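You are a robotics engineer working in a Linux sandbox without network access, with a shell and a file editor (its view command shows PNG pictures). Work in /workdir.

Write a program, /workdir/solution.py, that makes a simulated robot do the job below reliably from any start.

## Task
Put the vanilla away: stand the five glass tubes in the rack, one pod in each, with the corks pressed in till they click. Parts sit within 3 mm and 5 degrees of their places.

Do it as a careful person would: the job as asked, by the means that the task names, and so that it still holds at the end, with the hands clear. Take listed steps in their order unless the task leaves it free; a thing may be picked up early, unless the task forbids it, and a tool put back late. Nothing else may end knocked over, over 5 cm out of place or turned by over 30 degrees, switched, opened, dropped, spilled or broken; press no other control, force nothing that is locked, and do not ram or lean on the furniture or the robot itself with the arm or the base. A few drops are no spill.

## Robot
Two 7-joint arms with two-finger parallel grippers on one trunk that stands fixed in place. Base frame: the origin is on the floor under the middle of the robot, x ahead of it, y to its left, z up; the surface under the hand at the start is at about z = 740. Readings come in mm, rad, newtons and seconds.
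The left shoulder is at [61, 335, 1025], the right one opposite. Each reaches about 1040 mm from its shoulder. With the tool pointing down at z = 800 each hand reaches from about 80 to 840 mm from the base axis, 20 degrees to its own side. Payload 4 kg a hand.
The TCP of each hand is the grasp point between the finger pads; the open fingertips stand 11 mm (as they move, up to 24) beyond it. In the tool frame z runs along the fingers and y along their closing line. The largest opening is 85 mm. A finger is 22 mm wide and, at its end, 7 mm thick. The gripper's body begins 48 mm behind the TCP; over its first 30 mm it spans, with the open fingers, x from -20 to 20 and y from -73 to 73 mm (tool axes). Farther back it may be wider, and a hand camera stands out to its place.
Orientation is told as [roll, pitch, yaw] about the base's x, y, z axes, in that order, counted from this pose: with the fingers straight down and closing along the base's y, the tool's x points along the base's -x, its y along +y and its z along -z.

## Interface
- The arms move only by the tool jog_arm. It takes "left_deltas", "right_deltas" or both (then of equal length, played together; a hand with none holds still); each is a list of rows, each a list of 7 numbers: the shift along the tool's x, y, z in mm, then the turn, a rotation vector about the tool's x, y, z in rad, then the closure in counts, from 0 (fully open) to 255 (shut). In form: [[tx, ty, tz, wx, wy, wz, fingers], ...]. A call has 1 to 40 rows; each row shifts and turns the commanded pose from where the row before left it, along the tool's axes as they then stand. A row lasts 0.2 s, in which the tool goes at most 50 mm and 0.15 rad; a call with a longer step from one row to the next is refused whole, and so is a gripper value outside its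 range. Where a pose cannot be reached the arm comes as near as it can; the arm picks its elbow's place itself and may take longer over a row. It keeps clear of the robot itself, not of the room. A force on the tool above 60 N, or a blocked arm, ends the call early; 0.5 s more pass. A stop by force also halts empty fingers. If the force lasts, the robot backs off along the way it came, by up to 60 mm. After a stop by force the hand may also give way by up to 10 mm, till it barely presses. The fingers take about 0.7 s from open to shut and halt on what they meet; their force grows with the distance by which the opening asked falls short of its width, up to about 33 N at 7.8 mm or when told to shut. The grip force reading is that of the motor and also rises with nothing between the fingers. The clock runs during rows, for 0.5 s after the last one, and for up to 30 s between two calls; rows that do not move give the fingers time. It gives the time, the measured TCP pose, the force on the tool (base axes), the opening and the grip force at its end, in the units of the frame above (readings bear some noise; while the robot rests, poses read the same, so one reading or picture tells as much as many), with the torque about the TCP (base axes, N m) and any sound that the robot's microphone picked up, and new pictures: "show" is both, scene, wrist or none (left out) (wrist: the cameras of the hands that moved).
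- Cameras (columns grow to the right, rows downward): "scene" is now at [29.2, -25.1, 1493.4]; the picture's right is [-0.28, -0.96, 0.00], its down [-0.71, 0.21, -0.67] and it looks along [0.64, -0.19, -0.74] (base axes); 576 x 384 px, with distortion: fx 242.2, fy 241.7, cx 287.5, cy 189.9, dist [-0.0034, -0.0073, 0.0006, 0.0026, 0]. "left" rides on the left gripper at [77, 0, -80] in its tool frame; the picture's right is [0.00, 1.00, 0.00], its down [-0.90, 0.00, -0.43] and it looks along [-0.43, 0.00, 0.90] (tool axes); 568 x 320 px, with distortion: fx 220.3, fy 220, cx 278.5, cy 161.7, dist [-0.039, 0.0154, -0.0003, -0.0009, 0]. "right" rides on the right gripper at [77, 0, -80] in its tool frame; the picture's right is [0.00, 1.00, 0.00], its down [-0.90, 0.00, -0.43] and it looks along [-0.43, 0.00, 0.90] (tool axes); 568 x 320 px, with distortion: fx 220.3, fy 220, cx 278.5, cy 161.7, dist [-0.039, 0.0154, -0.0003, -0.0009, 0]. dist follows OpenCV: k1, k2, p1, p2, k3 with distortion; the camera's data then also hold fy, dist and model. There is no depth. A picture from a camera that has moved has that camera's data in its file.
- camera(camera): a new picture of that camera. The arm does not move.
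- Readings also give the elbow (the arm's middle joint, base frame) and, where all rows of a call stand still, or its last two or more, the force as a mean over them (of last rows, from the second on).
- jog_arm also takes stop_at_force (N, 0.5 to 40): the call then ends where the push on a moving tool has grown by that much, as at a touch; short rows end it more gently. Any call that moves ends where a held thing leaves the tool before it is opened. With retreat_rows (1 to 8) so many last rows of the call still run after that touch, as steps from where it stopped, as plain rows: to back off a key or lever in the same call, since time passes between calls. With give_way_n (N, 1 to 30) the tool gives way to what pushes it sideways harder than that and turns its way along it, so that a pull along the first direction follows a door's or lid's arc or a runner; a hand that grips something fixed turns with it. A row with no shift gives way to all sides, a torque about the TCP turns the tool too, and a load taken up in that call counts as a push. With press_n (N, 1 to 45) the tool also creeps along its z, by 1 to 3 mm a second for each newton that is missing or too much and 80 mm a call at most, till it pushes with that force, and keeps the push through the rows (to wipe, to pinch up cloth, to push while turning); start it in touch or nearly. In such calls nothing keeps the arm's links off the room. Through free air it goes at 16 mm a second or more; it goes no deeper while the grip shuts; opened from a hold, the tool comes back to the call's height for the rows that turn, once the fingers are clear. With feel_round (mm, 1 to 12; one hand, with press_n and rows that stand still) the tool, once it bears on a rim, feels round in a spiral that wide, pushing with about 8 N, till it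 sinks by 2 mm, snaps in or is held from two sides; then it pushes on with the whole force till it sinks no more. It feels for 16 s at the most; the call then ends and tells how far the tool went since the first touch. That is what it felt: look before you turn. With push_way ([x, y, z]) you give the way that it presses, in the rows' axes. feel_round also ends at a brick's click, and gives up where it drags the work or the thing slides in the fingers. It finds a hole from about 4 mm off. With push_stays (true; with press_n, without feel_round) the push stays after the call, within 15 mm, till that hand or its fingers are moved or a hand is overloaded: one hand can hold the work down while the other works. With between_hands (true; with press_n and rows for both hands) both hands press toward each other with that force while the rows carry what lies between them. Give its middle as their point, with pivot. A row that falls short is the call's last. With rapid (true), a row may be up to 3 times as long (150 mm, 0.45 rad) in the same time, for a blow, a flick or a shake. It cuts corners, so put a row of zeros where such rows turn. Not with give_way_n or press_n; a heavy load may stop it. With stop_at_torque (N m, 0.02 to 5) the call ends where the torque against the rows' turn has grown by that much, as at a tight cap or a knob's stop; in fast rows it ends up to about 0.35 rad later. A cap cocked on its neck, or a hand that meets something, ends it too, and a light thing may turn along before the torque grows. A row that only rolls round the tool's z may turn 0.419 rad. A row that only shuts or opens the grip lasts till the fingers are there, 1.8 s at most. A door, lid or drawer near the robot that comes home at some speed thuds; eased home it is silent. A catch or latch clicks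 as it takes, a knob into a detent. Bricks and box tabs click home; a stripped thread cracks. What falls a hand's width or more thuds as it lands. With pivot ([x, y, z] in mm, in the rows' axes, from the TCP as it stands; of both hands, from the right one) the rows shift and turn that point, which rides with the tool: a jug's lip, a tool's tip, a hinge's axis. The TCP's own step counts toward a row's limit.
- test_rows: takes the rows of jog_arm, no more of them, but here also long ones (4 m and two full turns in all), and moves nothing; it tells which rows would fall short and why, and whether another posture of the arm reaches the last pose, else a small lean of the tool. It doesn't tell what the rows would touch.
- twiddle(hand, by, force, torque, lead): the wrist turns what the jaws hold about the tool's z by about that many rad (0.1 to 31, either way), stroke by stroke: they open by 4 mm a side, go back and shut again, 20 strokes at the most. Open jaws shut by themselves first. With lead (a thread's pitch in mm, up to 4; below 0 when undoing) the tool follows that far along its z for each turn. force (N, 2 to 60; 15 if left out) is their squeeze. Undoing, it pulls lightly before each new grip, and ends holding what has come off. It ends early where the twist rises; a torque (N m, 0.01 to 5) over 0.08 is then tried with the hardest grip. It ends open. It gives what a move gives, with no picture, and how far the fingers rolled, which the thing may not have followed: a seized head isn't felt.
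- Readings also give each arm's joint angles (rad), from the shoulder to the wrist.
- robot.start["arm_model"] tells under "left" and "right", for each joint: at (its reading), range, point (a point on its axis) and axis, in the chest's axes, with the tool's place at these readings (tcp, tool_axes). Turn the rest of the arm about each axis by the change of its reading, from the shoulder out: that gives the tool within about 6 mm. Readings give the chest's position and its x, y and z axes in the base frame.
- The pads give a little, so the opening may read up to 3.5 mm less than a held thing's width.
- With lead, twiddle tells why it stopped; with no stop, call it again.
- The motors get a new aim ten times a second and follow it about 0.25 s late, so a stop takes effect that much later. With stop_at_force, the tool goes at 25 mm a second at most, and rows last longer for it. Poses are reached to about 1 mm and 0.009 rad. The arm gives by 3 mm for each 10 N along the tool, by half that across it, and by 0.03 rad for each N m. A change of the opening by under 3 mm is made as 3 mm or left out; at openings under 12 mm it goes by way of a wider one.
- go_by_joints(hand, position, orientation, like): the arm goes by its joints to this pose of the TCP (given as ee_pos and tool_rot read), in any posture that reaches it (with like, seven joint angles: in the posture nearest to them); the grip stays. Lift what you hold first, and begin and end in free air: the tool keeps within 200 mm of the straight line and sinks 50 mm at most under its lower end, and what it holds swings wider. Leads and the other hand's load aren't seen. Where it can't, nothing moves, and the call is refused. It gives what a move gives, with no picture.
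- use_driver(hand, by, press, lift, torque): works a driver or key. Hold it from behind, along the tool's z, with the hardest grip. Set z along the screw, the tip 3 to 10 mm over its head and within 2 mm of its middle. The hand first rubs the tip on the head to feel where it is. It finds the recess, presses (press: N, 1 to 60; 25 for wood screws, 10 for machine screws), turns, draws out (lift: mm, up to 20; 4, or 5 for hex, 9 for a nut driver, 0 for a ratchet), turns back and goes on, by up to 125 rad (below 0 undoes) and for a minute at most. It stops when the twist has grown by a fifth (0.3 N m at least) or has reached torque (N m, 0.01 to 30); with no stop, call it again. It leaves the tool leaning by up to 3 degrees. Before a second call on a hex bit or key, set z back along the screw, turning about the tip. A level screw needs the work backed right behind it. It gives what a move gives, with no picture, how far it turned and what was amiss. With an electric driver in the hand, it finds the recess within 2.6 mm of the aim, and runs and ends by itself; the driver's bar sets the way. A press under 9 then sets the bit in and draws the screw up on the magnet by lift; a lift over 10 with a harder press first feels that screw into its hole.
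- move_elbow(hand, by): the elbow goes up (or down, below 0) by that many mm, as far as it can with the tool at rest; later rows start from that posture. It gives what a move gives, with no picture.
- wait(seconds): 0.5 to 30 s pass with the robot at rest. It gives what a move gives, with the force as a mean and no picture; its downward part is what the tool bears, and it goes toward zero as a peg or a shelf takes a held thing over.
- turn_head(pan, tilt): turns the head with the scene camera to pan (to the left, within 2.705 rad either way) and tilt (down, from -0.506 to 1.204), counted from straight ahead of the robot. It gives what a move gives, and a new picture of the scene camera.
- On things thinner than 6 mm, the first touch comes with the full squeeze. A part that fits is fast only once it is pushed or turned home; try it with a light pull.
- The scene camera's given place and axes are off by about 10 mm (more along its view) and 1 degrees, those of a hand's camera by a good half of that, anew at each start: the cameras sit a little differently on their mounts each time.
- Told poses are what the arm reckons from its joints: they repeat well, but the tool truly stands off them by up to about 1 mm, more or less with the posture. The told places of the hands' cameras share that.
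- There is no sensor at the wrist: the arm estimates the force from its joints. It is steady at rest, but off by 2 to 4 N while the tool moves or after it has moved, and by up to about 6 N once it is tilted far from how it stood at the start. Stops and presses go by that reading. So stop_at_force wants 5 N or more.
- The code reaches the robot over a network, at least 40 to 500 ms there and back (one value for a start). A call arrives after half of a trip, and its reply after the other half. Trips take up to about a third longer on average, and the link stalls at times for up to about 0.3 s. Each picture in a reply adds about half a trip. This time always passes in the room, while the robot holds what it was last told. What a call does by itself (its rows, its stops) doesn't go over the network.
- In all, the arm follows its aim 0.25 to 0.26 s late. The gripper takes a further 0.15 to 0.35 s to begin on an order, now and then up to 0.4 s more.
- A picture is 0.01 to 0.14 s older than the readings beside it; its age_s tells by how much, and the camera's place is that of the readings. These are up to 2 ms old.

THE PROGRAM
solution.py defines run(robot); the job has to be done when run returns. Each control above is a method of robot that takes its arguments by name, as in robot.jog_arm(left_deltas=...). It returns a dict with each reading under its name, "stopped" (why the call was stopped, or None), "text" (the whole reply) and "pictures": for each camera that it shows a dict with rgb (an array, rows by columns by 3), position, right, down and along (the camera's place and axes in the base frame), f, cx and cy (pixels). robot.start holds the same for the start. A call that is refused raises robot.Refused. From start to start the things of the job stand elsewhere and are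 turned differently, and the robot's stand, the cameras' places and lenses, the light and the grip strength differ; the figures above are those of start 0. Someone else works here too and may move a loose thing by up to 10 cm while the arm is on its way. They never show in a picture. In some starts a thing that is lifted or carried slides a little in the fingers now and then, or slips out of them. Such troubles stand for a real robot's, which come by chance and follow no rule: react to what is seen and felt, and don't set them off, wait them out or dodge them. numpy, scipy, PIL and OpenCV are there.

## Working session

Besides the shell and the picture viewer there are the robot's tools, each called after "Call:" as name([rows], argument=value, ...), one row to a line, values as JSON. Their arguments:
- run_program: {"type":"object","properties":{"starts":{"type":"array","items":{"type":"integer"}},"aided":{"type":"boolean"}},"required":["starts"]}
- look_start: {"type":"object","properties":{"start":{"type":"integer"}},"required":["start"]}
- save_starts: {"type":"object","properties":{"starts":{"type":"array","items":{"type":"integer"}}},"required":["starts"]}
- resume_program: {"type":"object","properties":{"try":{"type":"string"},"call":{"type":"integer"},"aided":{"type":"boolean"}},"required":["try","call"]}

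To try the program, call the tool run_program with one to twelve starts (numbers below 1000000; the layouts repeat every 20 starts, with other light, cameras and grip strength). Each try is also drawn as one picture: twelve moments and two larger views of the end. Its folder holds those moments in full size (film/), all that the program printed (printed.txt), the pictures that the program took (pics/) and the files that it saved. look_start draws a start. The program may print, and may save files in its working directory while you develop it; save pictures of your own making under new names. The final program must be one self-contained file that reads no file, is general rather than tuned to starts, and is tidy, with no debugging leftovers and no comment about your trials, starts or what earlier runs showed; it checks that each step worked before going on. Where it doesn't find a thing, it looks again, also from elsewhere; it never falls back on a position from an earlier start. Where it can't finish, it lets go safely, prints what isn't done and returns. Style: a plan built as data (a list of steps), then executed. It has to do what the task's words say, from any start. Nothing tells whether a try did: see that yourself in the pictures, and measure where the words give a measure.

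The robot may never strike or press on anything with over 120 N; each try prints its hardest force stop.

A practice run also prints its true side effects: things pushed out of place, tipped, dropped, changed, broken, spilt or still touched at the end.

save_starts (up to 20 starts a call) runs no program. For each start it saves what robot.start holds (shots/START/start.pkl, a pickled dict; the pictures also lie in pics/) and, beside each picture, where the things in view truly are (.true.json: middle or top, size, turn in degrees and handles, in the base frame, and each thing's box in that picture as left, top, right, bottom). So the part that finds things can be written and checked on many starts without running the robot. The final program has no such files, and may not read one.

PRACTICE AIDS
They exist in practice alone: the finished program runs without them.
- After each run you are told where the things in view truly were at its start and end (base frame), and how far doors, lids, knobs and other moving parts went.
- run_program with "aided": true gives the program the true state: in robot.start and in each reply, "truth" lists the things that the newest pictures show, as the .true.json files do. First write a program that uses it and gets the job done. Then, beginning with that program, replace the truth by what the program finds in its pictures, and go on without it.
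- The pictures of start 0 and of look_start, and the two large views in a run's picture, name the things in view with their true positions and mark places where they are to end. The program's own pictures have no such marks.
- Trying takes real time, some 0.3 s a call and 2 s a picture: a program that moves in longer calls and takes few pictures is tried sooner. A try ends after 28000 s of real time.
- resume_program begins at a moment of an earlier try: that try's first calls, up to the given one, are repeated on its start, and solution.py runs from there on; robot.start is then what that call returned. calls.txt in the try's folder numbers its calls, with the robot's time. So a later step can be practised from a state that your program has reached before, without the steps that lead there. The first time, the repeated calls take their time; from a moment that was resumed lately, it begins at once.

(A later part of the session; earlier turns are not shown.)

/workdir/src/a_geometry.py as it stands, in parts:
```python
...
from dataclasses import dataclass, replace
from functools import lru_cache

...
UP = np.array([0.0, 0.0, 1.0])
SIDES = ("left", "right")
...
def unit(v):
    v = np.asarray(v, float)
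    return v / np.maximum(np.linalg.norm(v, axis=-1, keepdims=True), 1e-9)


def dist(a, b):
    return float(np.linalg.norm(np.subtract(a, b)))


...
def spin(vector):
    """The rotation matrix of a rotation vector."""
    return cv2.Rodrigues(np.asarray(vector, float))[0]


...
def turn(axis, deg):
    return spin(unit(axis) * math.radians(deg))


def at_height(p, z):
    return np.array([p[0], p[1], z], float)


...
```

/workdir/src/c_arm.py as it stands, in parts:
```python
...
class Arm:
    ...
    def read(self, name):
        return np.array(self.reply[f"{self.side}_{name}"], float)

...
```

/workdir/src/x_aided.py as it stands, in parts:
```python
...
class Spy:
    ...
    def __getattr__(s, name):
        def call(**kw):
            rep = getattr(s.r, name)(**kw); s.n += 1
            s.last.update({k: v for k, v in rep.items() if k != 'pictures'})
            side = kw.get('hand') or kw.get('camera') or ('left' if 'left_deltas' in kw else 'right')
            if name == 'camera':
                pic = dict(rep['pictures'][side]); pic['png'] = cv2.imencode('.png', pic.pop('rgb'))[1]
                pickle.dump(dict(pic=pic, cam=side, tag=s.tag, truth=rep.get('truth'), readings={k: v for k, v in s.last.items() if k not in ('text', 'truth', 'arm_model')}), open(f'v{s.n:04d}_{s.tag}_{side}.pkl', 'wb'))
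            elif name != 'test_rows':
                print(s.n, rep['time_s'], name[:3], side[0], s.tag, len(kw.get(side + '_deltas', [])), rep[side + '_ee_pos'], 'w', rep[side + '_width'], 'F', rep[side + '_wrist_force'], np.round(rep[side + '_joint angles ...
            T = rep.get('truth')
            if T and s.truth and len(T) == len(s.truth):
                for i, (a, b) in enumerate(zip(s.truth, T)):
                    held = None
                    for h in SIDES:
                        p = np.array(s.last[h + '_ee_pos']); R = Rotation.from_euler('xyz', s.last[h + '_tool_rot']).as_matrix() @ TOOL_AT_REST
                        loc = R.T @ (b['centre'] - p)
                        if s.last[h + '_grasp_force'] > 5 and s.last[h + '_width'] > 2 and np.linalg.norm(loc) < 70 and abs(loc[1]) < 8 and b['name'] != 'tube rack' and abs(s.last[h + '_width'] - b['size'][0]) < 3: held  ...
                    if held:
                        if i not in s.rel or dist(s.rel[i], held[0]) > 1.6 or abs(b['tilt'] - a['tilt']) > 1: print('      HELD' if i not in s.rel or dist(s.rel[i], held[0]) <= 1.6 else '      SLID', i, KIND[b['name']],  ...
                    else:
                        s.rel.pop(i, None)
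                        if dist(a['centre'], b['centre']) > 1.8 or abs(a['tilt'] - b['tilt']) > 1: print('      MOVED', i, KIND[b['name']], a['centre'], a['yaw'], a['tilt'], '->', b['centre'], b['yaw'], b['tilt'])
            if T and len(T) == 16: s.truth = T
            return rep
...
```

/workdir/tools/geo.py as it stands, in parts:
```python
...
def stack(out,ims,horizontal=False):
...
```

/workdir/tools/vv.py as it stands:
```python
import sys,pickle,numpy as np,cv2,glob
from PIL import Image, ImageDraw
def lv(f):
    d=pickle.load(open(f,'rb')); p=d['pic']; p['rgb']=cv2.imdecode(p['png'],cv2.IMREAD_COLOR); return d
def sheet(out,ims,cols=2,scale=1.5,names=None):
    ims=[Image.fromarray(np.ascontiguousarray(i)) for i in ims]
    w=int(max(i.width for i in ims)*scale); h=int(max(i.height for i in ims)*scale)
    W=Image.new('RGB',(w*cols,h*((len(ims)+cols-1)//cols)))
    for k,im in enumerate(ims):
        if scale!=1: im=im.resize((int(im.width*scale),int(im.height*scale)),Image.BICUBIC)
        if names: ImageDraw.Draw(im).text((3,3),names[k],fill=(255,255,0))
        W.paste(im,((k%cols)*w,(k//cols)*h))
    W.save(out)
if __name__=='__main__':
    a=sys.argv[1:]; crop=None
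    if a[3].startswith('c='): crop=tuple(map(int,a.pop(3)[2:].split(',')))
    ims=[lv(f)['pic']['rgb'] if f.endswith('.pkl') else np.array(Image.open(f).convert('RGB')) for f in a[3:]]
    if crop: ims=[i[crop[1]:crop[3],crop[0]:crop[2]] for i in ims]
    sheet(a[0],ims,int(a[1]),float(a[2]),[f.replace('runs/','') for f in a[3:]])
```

View /workdir/out/a.png

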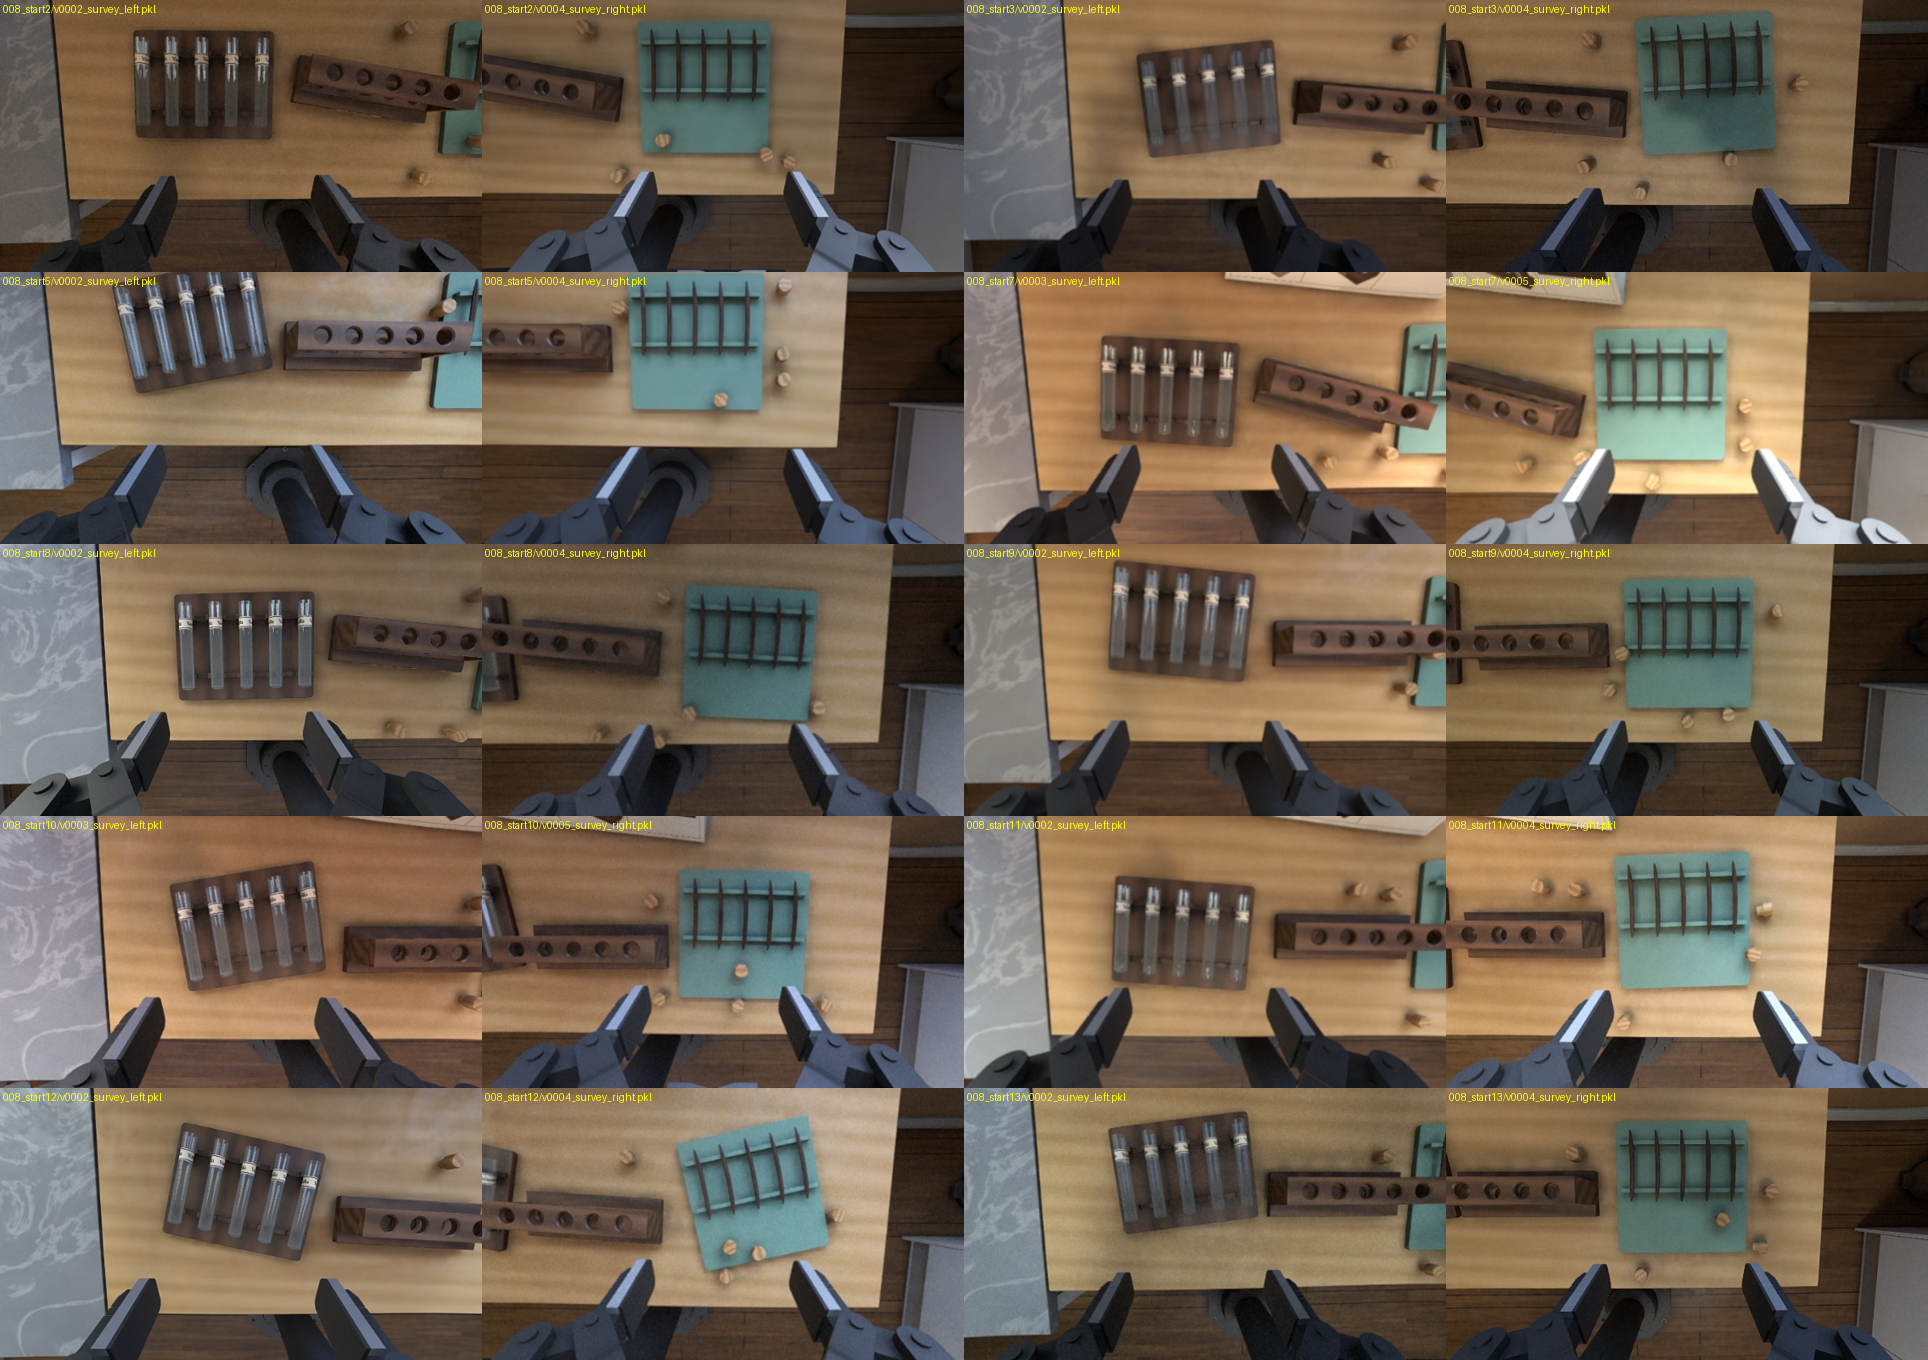

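```bash
cd /workdir && for n in 3 7 12; do echo "== $n"; grep -E -B1 "HELD|SLID" runs/008_start$n/printed.txt | grep -vE "^--" | awk '/HELD|SLID/{print prev " | " $0} {prev=$1" "$2" "$5" "$6}' | sed 's/  */ /g; s/tool x from up//' | grep -v " insert " | head -48; done; sed -n 284,296p runs/008_start3/printed.txt | cut -c1-150
```

```text
== 3
28 53.2 grip 1 | HELD 9 tube [-24.9 0.2 15.2] tilt 90  89.9
33 69.2 carry 20 | SLID 9 tube [-26.1 0. 13.9] tilt 0  0.0
45 84.3 grip 1 | HELD 7 tube [-25.1 -0.2 15.3] tilt 90  89.8
49 91.6 carry 20 | HELD 7 tube [-25.3 -0.2 14.8] tilt 1  0.0
62 103.3 grip 1 | HELD 5 tube [-25.3 -0.3 15.3] tilt 90  90.0
66 110.6 carry 21 | HELD 5 tube [-25.3 0.5 14.5] tilt 0  0.0
78 125.3 grip 1 | HELD 3 tube [-25.2 0.2 14.8] tilt 90  90.0
82 132.5 carry 21 | HELD 3 tube [-25.9 -0.2 14.4] tilt 0  0.0
95 147.0 grip 1 | HELD 1 tube [-24.2 0.2 15.2] tilt 90  90.0
99 153.8 carry 19 | HELD 1 tube [-24.6 0.1 14. ] tilt 0  0.0
115 175.5 grip 1 | HELD 2 pod [-25.2 -0.8 15.2] tilt 90  90.2
120 190.7 carry 19 | HELD 2 pod [-24.8 -0.9 15.6] tilt 2  0.3
132 207.5 grip 1 | HELD 4 pod [-26.5 -0.6 14. ] tilt 90  90.2
136 215.7 carry 20 | HELD 4 pod [-27.3 -0.6 15.1] tilt 2  0.3
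149 232.8 grip 1 | HELD 6 pod [-24.6 -0.6 14.2] tilt 90  90.2
160 241.7 grip 1 | HELD 6 pod [-26.8 -0.8 14.8] tilt 91  90.2
164 249.8 carry 20 | SLID 6 pod [-28.9 -0.6 15.3] tilt 1  0.6
176 265.2 grip 1 | HELD 8 pod [-26.6 -1.4 15. ] tilt 90  90.2
180 272.4 carry 20 | HELD 8 pod [-26.3 -1.6 15.5] tilt 1  0.0
193 288.4 grip 1 | HELD 10 pod [-27.5 -1.4 14.9] tilt 90  90.0
197 295.4 carry 19 | HELD 10 pod [-27.3 -0.9 15.2] tilt 1  0.0
213 318.8 grip 1 | HELD 12 cork [-1.9 -1. 21.8] tilt 1  77.9
MOVED 10 -144.0, 829.0] | SLID 12 cork [-0.8 -1.2 18.1] tilt 1  77.6
243 350.1 grip 1 | HELD 15 cork [-1.6 -0.7 21.5] tilt 0  78.0
MOVED 8 -96.0, 829.0] | SLID 15 cork [-0.3 -0.7 20.2] tilt 1  78.1
264 369.7 grip 1 | HELD 11 cork [-1.4 -1. 21.6] tilt 1  77.9
285 393.2 grip 1 | HELD 13 cork [-0.7 -0.8 22. ] tilt 0  78.1
286 394.2 lift 2 | SLID 13 cork [-1.2 -0.8 24.1] tilt 0  78.1
289 399.8 carry 17 | SLID 13 cork [-1.8 -1.2 27.2] tilt 0  78.0
== 7
26 53.4 grip 1 | HELD 9 tube [-24.9 -0.3 13.3] tilt 90  89.9
30 64.7 carry 19 | SLID 9 tube [-24.9 0.7 14.7] tilt 1  0.1
42 79.5 grip 1 | HELD 7 tube [-24.6 -0.1 14.6] tilt 90  89.9
46 86.4 carry 19 | HELD 7 tube [-24.9 0.7 15.9] tilt 0  0.2
59 101.8 grip 1 | HELD 5 tube [-24.7 -0.2 15.2] tilt 90  90.1
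63 109.0 carry 20 | HELD 5 tube [-26.1 -0.2 16.1] tilt 0  0.0
75 124.7 grip 1 | HELD 3 tube [-24.9 -0.8 15.7] tilt 90  90.0
79 131.9 carry 20 | SLID 3 tube [-26.5 0.4 16.1] tilt 1  0.0
92 147.4 grip 1 | HELD 1 tube [-25.2 -0.6 14.6] tilt 90  90.0
96 154.9 carry 21 | HELD 1 tube [-26.3 0.2 15.3] tilt 0  0.0
113 183.3 grip 1 | HELD 2 pod [-27.4 -0.6 14.8] tilt 90  90.1
118 198.0 carry 20 | HELD 2 pod [-27.4 -0. 14.6] tilt 1  0.0
131 216.6 grip 1 | HELD 4 pod [-27.5 -0.2 14.1] tilt 90  89.8
135 223.9 carry 19 | HELD 4 pod [-28. 0.2 14.5] tilt 1  0.2
149 243.0 grip 1 | HELD 6 pod [-27.2 0.2 15. ] tilt 90  90.1
153 250.5 carry 19 | HELD 6 pod [-27.3 0.3 14.3] tilt 1  0.2
166 269.6 grip 1 | HELD 8 pod [-27.1 0.1 14.1] tilt 90  89.9
170 276.8 carry 20 | HELD 8 pod [-27.7 0.2 13.4] tilt 1  0.2
183 292.5 grip 1 | HELD 10 pod [-27.6 -0.1 13.8] tilt 90  90.1
187 299.5 carry 19 | HELD 10 pod [-28.2 0. 13.7] tilt 1  0.0
203 324.3 grip 1 | HELD 13 cork [-0.9 0.3 19. ] tilt 1  77.9
223 348.9 grip 1 | HELD 11 cork [-0.1 -0.2 19.7] tilt 1  77.9
247 374.1 grip 1 | HELD 15 cork [-0.4 0.5 19.2] tilt 1  78.1
MOVED 6 46.0, 829.0] | SLID 15 cork [ 0.5 -0.1 17.3] tilt 0  78.2
269 400.2 grip 1 | HELD 14 cork [-1. -0.2 19.7] tilt 0  77.9
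MOVED 4 93.0, 829.0] | SLID 14 cork [-0.7 0.4 17.7] tilt 0  77.9
291 425.3 grip 1 | HELD 12 cork [-1.2 -0.3 19.7] tilt 0  78.1
== 12
25 59.6 grip 1 | HELD 9 tube [-24.7 0.3 15.3] tilt 90  89.9
29 71.9 carry 18 | HELD 9 tube [-25. 0.1 14.8] tilt 0  0.0
41 92.1 grip 1 | HELD 7 tube [-24.8 0.7 14.4] tilt 90  89.9
45 100.8 carry 19 | HELD 7 tube [-24.8 -0. 14.4] tilt 0  0.0
58 118.0 grip 1 | HELD 5 tube [-24.8 -0.3 14.4] tilt 90  89.9
62 126.6 carry 20 | HELD 5 tube [-24.4 -0. 15. ] tilt 0  0.3
74 143.5 grip 1 | HELD 3 tube [-25.3 0.7 14.4] tilt 90  90.0
78 152.0 carry 18 | HELD 3 tube [-26.1 -0.1 14.6] tilt 0  0.0
91 172.2 grip 1 | HELD 1 tube [-24.8 0.2 14.5] tilt 90  90.1
95 180.7 carry 19 | HELD 1 tube [-25. 0.1 14.6] tilt 1  0.2
111 209.5 grip 1 | HELD 2 pod [-26.2 -0.8 16.1] tilt 90  89.8
116 226.2 carry 19 | HELD 2 pod [-26.6 -0.6 16.1] tilt 1  0.6
128 246.5 grip 1 | HELD 4 pod [-26.8 0.1 15.6] tilt 90  89.8
132 256.5 carry 21 | HELD 4 pod [-27.6 -0.7 15.7] tilt 1  0.2
145 278.1 grip 1 | HELD 6 pod [-27.4 0.2 15.4] tilt 90  89.7
149 287.0 carry 20 | HELD 6 pod [-27.3 -0.7 15.1] tilt 1  0.3
161 307.8 grip 1 | HELD 8 pod [-26.7 -0.1 16. ] tilt 90  90.0
165 316.8 carry 21 | HELD 8 pod [-27. -0.9 15.6] tilt 1  0.3
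178 338.6 grip 1 | HELD 10 pod [-26.8 -0.9 15.5] tilt 90  89.9
182 347.1 carry 19 | HELD 10 pod [-27.1 -1. 15.3] tilt 1  0.4
198 376.6 grip 1 | HELD 12 cork [-1.1 -0.1 22.4] tilt 0  77.8
planned [-0.27, 1.61, 0.52, | SLID 12 cork [ 0.1 -0.3 23.9] tilt 0  77.7
MOVED 10 -136.0, 829.0] | SLID 12 cork [-0.1 -0.3 18.8] tilt 0  77.6
219 408.4 grip 1 | HELD 13 cork [-1.6 0. 21.7] tilt 0  77.7
HELD 13 0. 21.7] | HELD 14 cork [59. 6. 25.6] tilt 0  77.7
240 437.1 grip 1 | HELD 14 cork [-1. -0.4 22. ] tilt 0  77.9
262 468.4 grip 1 | HELD 11 cork [-1.7 0.3 22.5] tilt 0  77.8
279 386.4 jog r release 2 [590.6, -48.5, 987.7] w 35.3 F [-0.3, -0.7, -0.5] [-0.01, 0.8, -1.02, 1.23, 0.73, 1.25, -0.32]  
281 390.1 jog r look_cork 14 [636.9, -510.7, 845.3] w 38.3 F [-1.3, -0.7, 1.7] [-0.78, 0.93, -0.85, 1.41, 0.78, 0.92, -0.21]  
     planned [-0.72, 0.86, -0.7, 1.44, 0.62, 0.85, -0.12] miss [2.227 0.003] h 963.1940664102733
283 391.6 jog r pre_cork 3 [636.3, -509.7, 775.8] w 38.3 F [0.5, 0.1, 2.0] [-0.75, 1.02, -0.77, 1.47, 0.86, 0.78, -0.28]  
285 393.2 jog r grip 1 [636.1, -509.9, 775.7] w 26.7 F [0.4, 0.3, 1.8] [-0.75, 1.02, -0.77, 1.47, 0.86, 0.78, -0.28]  
      HELD 13 cork [-0.7 -0.8 22. ] tilt 0 tool x from up 78.1
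286 394.2 jog r lift 2 [636.2, -510.9, 820.8] w 26.4 F [0.0, -0.3, 1.0] [-0.77, 0.96, -0.82, 1.44, 0.8, 0.87, -0.23]  
      SLID 13 cork [-1.2 -0.8 24.1] tilt 0 tool x from up 78.1
288 395.5 jog l watch 2 [568.6, 144.8, 996.5] w 9.2 F [-3.3, 1.2, 0.5] [-0.71, 0.63, -1.18, 1.84, 0.31, 0.46, 2.06]  
     planned [-0.67, 0.53, -1.06, 1.87, 0.01, 0.44, 2.31] miss [0.434 0.002] h 996.7164445504818
289 399.8 jog r carry 17 [593.5, -1.3, 978.0] w 26.4 F [0.2, -1.6, 1.1] [0.12, 0.84, -0.97, 1.14, 0.74, 1.27, -0.36]  
      SLID 13 cork [-1.8 -1.2 27.2] tilt 0 tool x from up 78.0
     planned [0.2, 0.75, -0.73, 1.16, 0.53, 1.2, -0.25] miss [2.597 0.002] h 998.1940664102733
```

```bash
cd /workdir && cp -r src src_v1 && cat > src/b_things.py <<'E'


# ---------------------------------------------------------------- the things (mm)

TABLE = 740.0
HOLE_PITCH, RACK_TOP, RACK_FLOOR = 48.0, 88.0, 18.0
HALF_LENGTH = {"tube": 80.0, "pod": 67.0, "cork": 13.5}
RADIUS = {"tube": 11.7, "pod": 4.0, "cork": 13.5}
MOUTH = RACK_FLOOR + 2 * HALF_LENGTH["tube"]

# Boxes as (middle, half size) in the fixture's own frame, whose x points away from the robot.
BOXES = {
    "rack": (((0, 0, 9), (45, 135, 9)), ((0, 0, 21), (22, 135, 3)), ((0, 0, 83.5), (22, 135, 4.5)),
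             ((0, 129, 48.5), (22, 6, 30.5)), ((0, -129, 48.5), (22, 6, 30.5))),
}


def solid_gap(excess):
    return np.linalg.norm(np.maximum(excess, 0), axis=-1) + np.minimum(excess.max(axis=-1), 0)


def square_to(axis):
    """Two unit vectors square to the axis and to each other."""
    u = unit(np.cross(axis, UP if abs(axis[2]) < 0.9 else [1.0, 0, 0]))
    return np.array([u, np.cross(axis, u)])


def line_edge(a, b, pitch):
    """Points along a straight edge, each with its tangent."""
    n = max(1, round(dist(a, b) / pitch))
    points = a + np.outer((np.arange(n) + 0.5) / n, np.subtract(b, a))
    return np.stack([points, np.tile(unit(np.subtract(b, a)), (n, 1))], 1)


def ring_edge(centre, radius, u, v, n):
    a = np.arange(n)[:, None] * 2 * math.pi / n
    return np.stack([centre + radius * (np.cos(a) * u + np.sin(a) * v), np.cos(a) * v - np.sin(a) * u], 1)


@lru_cache(maxsize=None)
def rack_edges():
    edges = []
    for middle, half in (BOXES["rack"][0], BOXES["rack"][2]):
        for axis in range(3):
            for signs in ((1, 1), (1, -1), (-1, 1), (-1, -1)):
                ends = [middle + np.insert(signs, axis, end) * np.array(half, float) for end in (-1, 1)]
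                edges.append(line_edge(*ends, 6.0))
    for k in range(5):
        for radius, z in ((14.5, RACK_TOP), (12.5, RACK_TOP - 2)):
            edges.append(ring_edge([0, (k - 2) * HOLE_PITCH, z], radius, *np.eye(3)[:2], 20))
    return np.vstack(edges)


@dataclass(eq=False)
class Fixture:
    """A thing made of boxes; `origin` is the middle of its foot, `normal` the azimuth of its x."""
    kind: str
    origin: np.ndarray
    normal: float

    def axes(self):
        return turn(UP, self.normal)

    def gap(self, points):
        local = (points - self.origin) @ self.axes()
        return np.min([solid_gap(np.abs(local - middle) - half) for middle, half in BOXES[self.kind]], 0)


class Rack(Fixture):
    def hole(self, k, height=RACK_TOP):
        """A point on the axis of hole k, counted from the right."""
        return self.origin + self.axes() @ [0, (k - 2) * HOLE_PITCH, height]

    def shifted(self, x):
        return Rack(self.kind, self.origin + [x[0], x[1], 0], self.normal + x[2])

    def edges(self, eye):
        return rack_edges() @ self.axes().T + [self.origin, np.zeros(3)]
E
cat > /tmp/cal0.py <<'E'
import sys,glob; sys.path.insert(0,'/workdir/tools')
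from vv import *
exec(open('/workdir/src/a_geometry.py').read()); exec(open('/workdir/src/b_things.py').read())
d=lv(glob.glob('runs/008_start4/v*calib_left.pkl')[0]); print({k:v for k,v in d['pic'].items() if k not in('png','rgb')}); print(d['readings'].keys()); print(d['truth'][0])
im=d['pic']['rgb'].astype(float)
for n in (2,3,4,5,7,8,9,10,11,12,13):
  s=[]
  for side in ('left','right'):
    im=lv(glob.glob(f'runs/008_start{n}/v*survey_{side}.pkl')[0])['pic']['rgb'].astype(np.float32)
    r=(im-cv2.GaussianBlur(im,(0,0),2))[20:200]; 
    s.append((np.median(np.abs(r),(0,1)).round(1)*1.48).round(1).tolist()+[round(float(np.median(np.abs(r[...,0]-r[...,1]))*1.48),1)])
  print(n,s)
E
python /tmp/cal0.py
```

```text
{'position': array([ 519.4,   60.4, 1039.4]), 'right': array([-0.8208,  0.4613, -0.337 ]), 'down': array([0.3442, 0.8701, 0.3528]), 'along': array([ 0.456 ,  0.1736, -0.8729]), 'f': 220.3, 'cx': 278.5, 'cy': 161.7, 'fy': 220.0, 'dist': array([-0.039 ,  0.0154, -0.0003, -0.0009,  0.    ]), 'model': 'radial', 'age_s': 0.024}
dict_keys(['stopped', 'time_s', 'left_ee_pos', 'left_tool_rot', 'left_wrist_force', 'left_ft_torque', 'left_width', 'left_grasp_force', 'left_joint angles', 'left_elbow', 'right_ee_pos', 'right_tool_rot', 'right_wrist_force', 'right_ft_torque', 'right_width', 'right_grasp_force', 'right_joint angles', 'right_elbow', 'chest position', 'chest axes', 'head pan, tilt', 'pictures', "left joints allow a turn about the tool's z of", 'taken', "right joints allow a turn about the tool's z of"])
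{'name': 'tube rack', 'centre': [612.0, 72.0, 784.0], 'size': [270.0, 90.0, 88.0], 'yaw': -96.0, 'tilt': 0, 'foot_top_z': [740.0, 828.0]}
2 [[2.799999952316284, 2.799999952316284, 2.700000047683716, 1.4], [1.5, 1.5, 1.5, 0.8]]
3 [[1.7999999523162842, 1.7999999523162842, 1.600000023841858, 0.8], [2.5, 2.4000000953674316, 2.4000000953674316, 1.3]]
4 [[2.200000047683716, 2.200000047683716, 2.200000047683716, 1.1], [2.0999999046325684, 2.0999999046325684, 2.0999999046325684, 1.1]]
5 [[2.700000047683716, 2.700000047683716, 2.799999952316284, 1.3], [1.5, 1.5, 1.5, 0.8]]
7 [[1.899999976158142, 1.7999999523162842, 1.600000023841858, 0.8], [1.7999999523162842, 1.600000023841858, 1.600000023841858, 0.9]]
8 [[2.200000047683716, 2.200000047683716, 2.200000047683716, 1.0], [2.5, 2.5, 2.700000047683716, 1.5]]
9 [[1.899999976158142, 1.899999976158142, 1.7999999523162842, 0.9], [2.200000047683716, 2.200000047683716, 2.200000047683716, 1.2]]
10 [[2.799999952316284, 2.799999952316284, 2.700000047683716, 1.4], [2.799999952316284, 2.799999952316284, 2.799999952316284, 1.5]]
11 [[2.200000047683716, 2.0999999046325684, 2.0999999046325684, 1.0], [2.799999952316284, 2.700000047683716, 2.700000047683716, 1.5]]
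12 [[1.7999999523162842, 1.899999976158142, 1.899999976158142, 0.7], [3.0999999046325684, 3.0999999046325684, 3.299999952316284, 1.7]]
13 [[3.4000000953674316, 3.4000000953674316, 3.4000000953674316, 1.7], [2.4000000953674316, 2.200000047683716, 2.200000047683716, 1.2]]
```

```bash
cd /workdir && cat > src/d_view.py <<'E'


# ---------------------------------------------------------------- pictures and edges

OPPONENT = np.array([[1, 1, 1], [4, -4, 0], [0, 4, -4]], np.float32) / 3


class View:
    """A picture freed of distortion, with the place that it was taken from."""

    def __init__(self, picture, mount=np.zeros(6), blockers=()):
        self.K = np.array([[picture["f"], 0, picture["cx"]], [0, picture["fy"], picture["cy"]], [0, 0, 1]])
        self.size = picture["rgb"].shape[1::-1]
        maps = cv2.initUndistortRectifyMap(self.K, np.array(picture["dist"]), None, self.K, self.size, cv2.CV_32FC1)
        self.rgb = cv2.remap(picture["rgb"], *maps, cv2.INTER_CUBIC).astype(np.float32)
        self.colour = cv2.GaussianBlur(self.rgb @ OPPONENT.T, (0, 0), 0.7)
        self.told = (np.array(picture["position"], float),
                     np.column_stack([picture[name] for name in ("right", "down", "along")]))
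        self.blockers = list(blockers)
        self.remount(mount)

    def remount(self, mount):
        """Correct the told place by a shift (mm) and a turn (degrees) in the camera's own axes."""
        eye, axes = self.told
        self.eye, self.axes = eye + axes @ mount[:3], axes @ spin(np.radians(mount[3:]))

    def project(self, points):
        local = (points - self.eye) @ (self.axes @ self.K.T)
        return local[..., :2] / np.maximum(local[..., 2:], 1.0)

    def trace(self, edges):
        """Pixels and unit normals of edge points."""
        pixels = self.project(edges[..., 0, :])
        way = unit(self.project(edges[..., 0, :] + 0.1 * edges[..., 1, :]) - pixels)
        return pixels, way[..., ::-1] * [1, -1]

    def frames(self, points, margin=4):
        pixels = self.project(points)
        return ((pixels > margin) & (pixels < np.subtract(self.size, margin + 1))).all(-1)

    def sees(self, points, solids=()):
        """Which points lie in the picture with nothing known in front of them."""
        seen = self.frames(points)
        steps = np.linspace(0.1, 0.97, 40) ** 2
        rays = points[seen, None] + (self.eye - points[seen])[:, None] * np.r_[0.002, 0.005, steps][:, None]
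        for solid in [*solids, *self.blockers]:
            clear = solid.gap(rays).min(-1) > -0.2
            seen[seen], rays = clear, rays[clear]
        return seen

    @cached_property
    def edginess(self):
        """Each pixel's edge direction as a vector at twice the angle, of length 0 (flat) to 1 (clear edge)."""
        gx, gy = (cv2.Sobel(self.colour, cv2.CV_32F, *order, scale=1 / 8) for order in ((1, 0), (0, 1)))
        xx, xy, yy = (cv2.GaussianBlur(product.sum(-1), (0, 0), 0.6) for product in (gx * gx, gx * gy, gy * gy))
        return np.dstack([xx - yy, 2 * xy]) / (xx + yy + self.faint(self.colour[..., 0]) ** 2)[..., None]

    @staticmethod
    def faint(brightness):
        """The slope in grey levels per pixel at which an edge counts half."""
        return 1.2 + 0.02 * brightness

    def support(self, edges, blur=0.0):
        """How well the picture bears out each edge point, from -1 to 1."""
        pixels, n = self.trace(edges)
        field = lookup(cv2.GaussianBlur(self.edginess, (0, 0), blur) if blur else self.edginess, pixels)
        return field[..., 0] * (n[..., 0] ** 2 - n[..., 1] ** 2) + field[..., 1] * 2 * n[..., 0] * n[..., 1]

    def nearest_edges(self, pixels, normals, reach):
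        """For each point, the offset along its normal to the likeliest edge, and a weight for it."""
        offsets = np.arange(-math.ceil(2 * reach) - 1, math.ceil(2 * reach) + 1.1, 0.5)
        line = pixels[:, None] + offsets[:, None] * normals[:, None]
        aside = normals[:, None, ::-1] * [1, -1]
        profile = sum(lookup(self.colour, line + s * aside) for s in (-1.5, 0, 1.5)) / 3
        slope = np.linalg.norm(np.gradient(profile, 0.5, axis=1), axis=-1)
        before, here, after = slope[:, :-2], slope[:, 1:-1], slope[:, 2:]
        peak = (here > before) & (here >= after)
        place = offsets[1:-1] + 0.25 * (after - before) / np.maximum(2 * here - before - after, 1e-6) * peak
        weight = peak * here ** 2 / (here ** 2 + (2 * self.faint(profile[:, 1:-1, 0])) ** 2)
        weight *= np.exp(-0.5 * (place / reach) ** 2)
        best = np.arange(len(pixels)), weight.argmax(1)
        return place[best], weight[best]


def lookup(image, pixels):
    """The image's values at any array of pixels."""
    flat = pixels.reshape(-1, 2).astype(np.float32)
    rows = np.resize(flat, (len(flat) // 1024 + 1, 1024, 2))
    values = cv2.remap(image, rows, None, cv2.INTER_LINEAR)
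    return values.reshape(-1, *image.shape[2:])[:len(flat)].reshape(*pixels.shape[:-1], *image.shape[2:])


def align(views, edges_for, spread, reaches=(3, 3, 2, 2, 1.2, 1.2, 0.8, 0.8)):
    """The parameters for which the edges, one array for each view, lie best on the pictures' edges.

    They start at zero and are held near it according to `spread`.
    """
    def traced(x):
        return [view.trace(edges) for view, edges in zip(views, edges_for(x))]

    x, stiffness = np.zeros(len(spread)), np.diag(1 / np.square(spread, dtype=float))
    for reach in reaches:
        nudged = [np.vstack([pixels for pixels, _ in traced(x + 0.01 * step)]) for step in np.eye(len(x))]
        now = traced(x)
        pixels, normals = (np.vstack(part) for part in zip(*now))
        offset, weight = np.hstack([view.nearest_edges(*trace, reach) for view, trace in zip(views, now)])
        J = np.column_stack([((moved - pixels) * normals).sum(1) / 0.01 for moved in nudged])
        base = weight
        for _ in range(4):
            step = np.linalg.solve(J.T * weight @ J + stiffness, J.T * weight @ offset - stiffness @ x)
            weight = base / (1 + ((J @ step - offset) / (0.6 * reach)) ** 2)
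        x = x + step
    edges_for(x)
    return x
E
sed -i 's/from functools import lru_cache/from functools import cached_property, lru_cache/' src/a_geometry.py
cat > tools/lib.py <<'E'
import sys,glob,json,time,os; sys.path.insert(0,'/workdir/tools')
from vv import *
for _f in sorted(glob.glob('/workdir/src/[a-w]_*.py')): exec(compile(open(_f).read(),_f,'exec'))
np.set_printoptions(suppress=True,precision=2,linewidth=200)
RUNS=[2,3,4,5,7,8,9,10,11,12,13]
def files(n,pat): return sorted(glob.glob(f'/workdir/runs/008_start{n}/v*_{pat}.pkl'))
def true_rack(d):
    t=[t for t in d['truth'] if t['name']=='tube rack'][0]; return Rack('rack',at_height(t['centre'],TABLE),t['yaw']+90)
def draw(view,edges_list,scale=3,crop=None,gain=None):
    im=view.rgb.copy(); 
    if crop is not None: x0,y0,x1,y1=crop; im=im[y0:y1,x0:x1]
    else: x0=y0=0
    if gain is None: gain=min(2.5,230/np.percentile(im,98))
    im=cv2.resize(np.clip(im*gain,0,255).astype(np.uint8),None,fx=scale,fy=scale,interpolation=cv2.INTER_CUBIC)
    for e,col in edges_list:
        for p in view.project(e[:,0] if e.ndim==3 else e):
            q=(p-[x0,y0]+.5)*scale-.5
            if np.abs(q).max()<5000: cv2.circle(im,(int(round(q[0]*8)),int(round(q[1]*8))),9,col,-1,cv2.LINE_AA,3)
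    return im
def around(view,P,r):
    u,v=view.project(np.array(P,float)); u=int(np.clip(u,r,view.size[0]-r)); v=int(np.clip(v,r,view.size[1]-r)); return (u-r,v-r,u+r,v+r)
E
cat > /tmp/cal1.py <<'E'
exec(open('/workdir/tools/lib.py').read())
def calib(views,rack,reaches):
    seen=[v.sees(rack.edges(v.eye)[:,0],[rack]) for v in views]
    def edges_for(x):
        r=rack.shifted(x[6:])
        for v in views: v.remount(x[:6])
        return [r.edges(v.eye)[s] for v,s in zip(views,seen)]
    x=align(views,edges_for,[5,5,5,1,1,1,10,10,3],reaches)
    return x,rack.shifted(x[6:]),[v.support(e).mean() for v,e in zip(views,edges_for(x))]
M={}
for n in RUNS:
    for side in SIDES:
        D=[lv(f) for f in files(n,'calib_'+side)]; t=time.time()
        views=[View(d['pic']) for d in D]; rack=true_rack(D[0])
        x,r,s=calib(views,rack,(8,8,6,5,4,3,3,2,2,1.2,1.2,.8,.8,.8))
        print(n,side,x,np.array(s),round(time.time()-t,1)); M[n,side]=x[:6]; M[n,side,'rack']=(r.origin,r.normal)
        if n==4 and side=='left':
            sheet('out/a.png',[draw(v,[(r.edges(v.eye)[v.sees(r.edges(v.eye)[:,0],[r])],(0,255,0))],3,(110,0,440,320)) for v in views],2,1)
pickle.dump(M,open('out/mounts.pkl','wb'))
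E
python /tmp/cal1.py
```

```text
2 left [-3.99  1.5  -1.49  0.62 -0.21  0.43  0.64  0.35 -0.68] [0.69 0.66 0.74 0.69] 0.3
2 right [ 0.15 -0.71 -6.99 -0.79 -0.29 -0.51  0.98 -1.22 -0.14] [0.74 0.73 0.73 0.65] 0.3
3 left [ 3.65 -4.91 -9.56 -0.19  0.25 -0.18 -1.55 -0.56 -0.12] [0.75 0.75 0.77 0.71] 0.3
3 right [ 3.39 -3.07  9.41  0.96 -0.39  0.19 -0.32 -0.1  -0.56] [0.8  0.81 0.76 0.74] 0.3
4 left [ 3.87 -6.54 -6.27 -0.31  0.23  0.65 -0.08 -1.15 -0.05] [0.77 0.74 0.78 0.75] 0.3
4 right [-5.46  2.88  2.17  0.57 -0.28 -0.56  0.3   0.21  0.49] [0.75 0.74 0.73 0.67] 0.3
5 left [ 1.31  1.71  1.95 -0.19  0.05  0.04  2.05 -0.55 -0.19] [0.77 0.77 0.81 0.75] 0.3
5 right [ 0.71  2.33  0.77  0.4  -0.34  0.3  -0.12 -0.21 -0.91] [0.77 0.78 0.78 0.64] 0.3
7 left [-1.31  2.62 -4.02  0.24 -0.67  0.49  0.43  1.36 -0.24] [0.74 0.72 0.74] 0.2
7 right [-2.13 -0.22  2.39  0.26  0.47 -0.65  1.18  0.19  0.39] [0.75 0.71 0.75] 0.2
8 left [-0.32  4.45 -1.24  0.02  0.26  0.23 -0.45  1.43 -0.31] [0.76 0.71 0.75 0.68] 0.3
8 right [-2.69 -0.07 -2.79  0.71  0.3   0.54  0.39 -1.07 -1.12] [0.64 0.61 0.64 0.59] 0.3
9 left [ 2.22 -0.99 -2.44 -0.26  0.38 -0.31  0.61 -0.16 -0.09] [0.75 0.77 0.79 0.74] 0.3
9 right [ -3.51  -1.81 -11.13   0.36  -0.46   0.11  -0.11  -0.54  -0.21] [0.76 0.78 0.78 0.7 ] 0.3
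10 left [-1.55  0.09 11.67  0.07 -0.13  0.29  0.3  -0.89 -0.92] [0.71 0.73 0.75] 0.2
10 right [ 1.65  2.16 -6.49 -0.05  0.27 -0.59  0.06 -0.73 -0.11] [0.67 0.72 0.72] 0.2
11 left [-0.53  2.73 -1.22  0.23  0.52  0.16 -0.82 -1.87 -0.31] [0.72 0.73 0.78] 0.2
11 right [-0.02  1.13  5.01  0.32 -0.2  -0.53 -0.17  1.13  0.49] [0.76 0.76 0.77] 0.2
12 left [-0.85 -3.88 15.55  0.12  0.03  0.12 -0.07  0.35 -0.14] [0.79 0.81 0.81] 0.2
12 right [-1.72  2.42  0.1   0.08 -0.3  -0.54  0.82 -0.16 -0.16] [0.75 0.78 0.73] 0.2
13 left [-0.48 -4.8  -4.99  0.28  0.97  0.39 -0.79  0.93  0.26] [0.71 0.69 0.72 0.65] 0.3
13 right [ 3.33  1.46 -3.06  0.89  0.32  0.43 -0.32  1.27 -0.14] [0.76 0.78 0.74 0.71] 0.3
```

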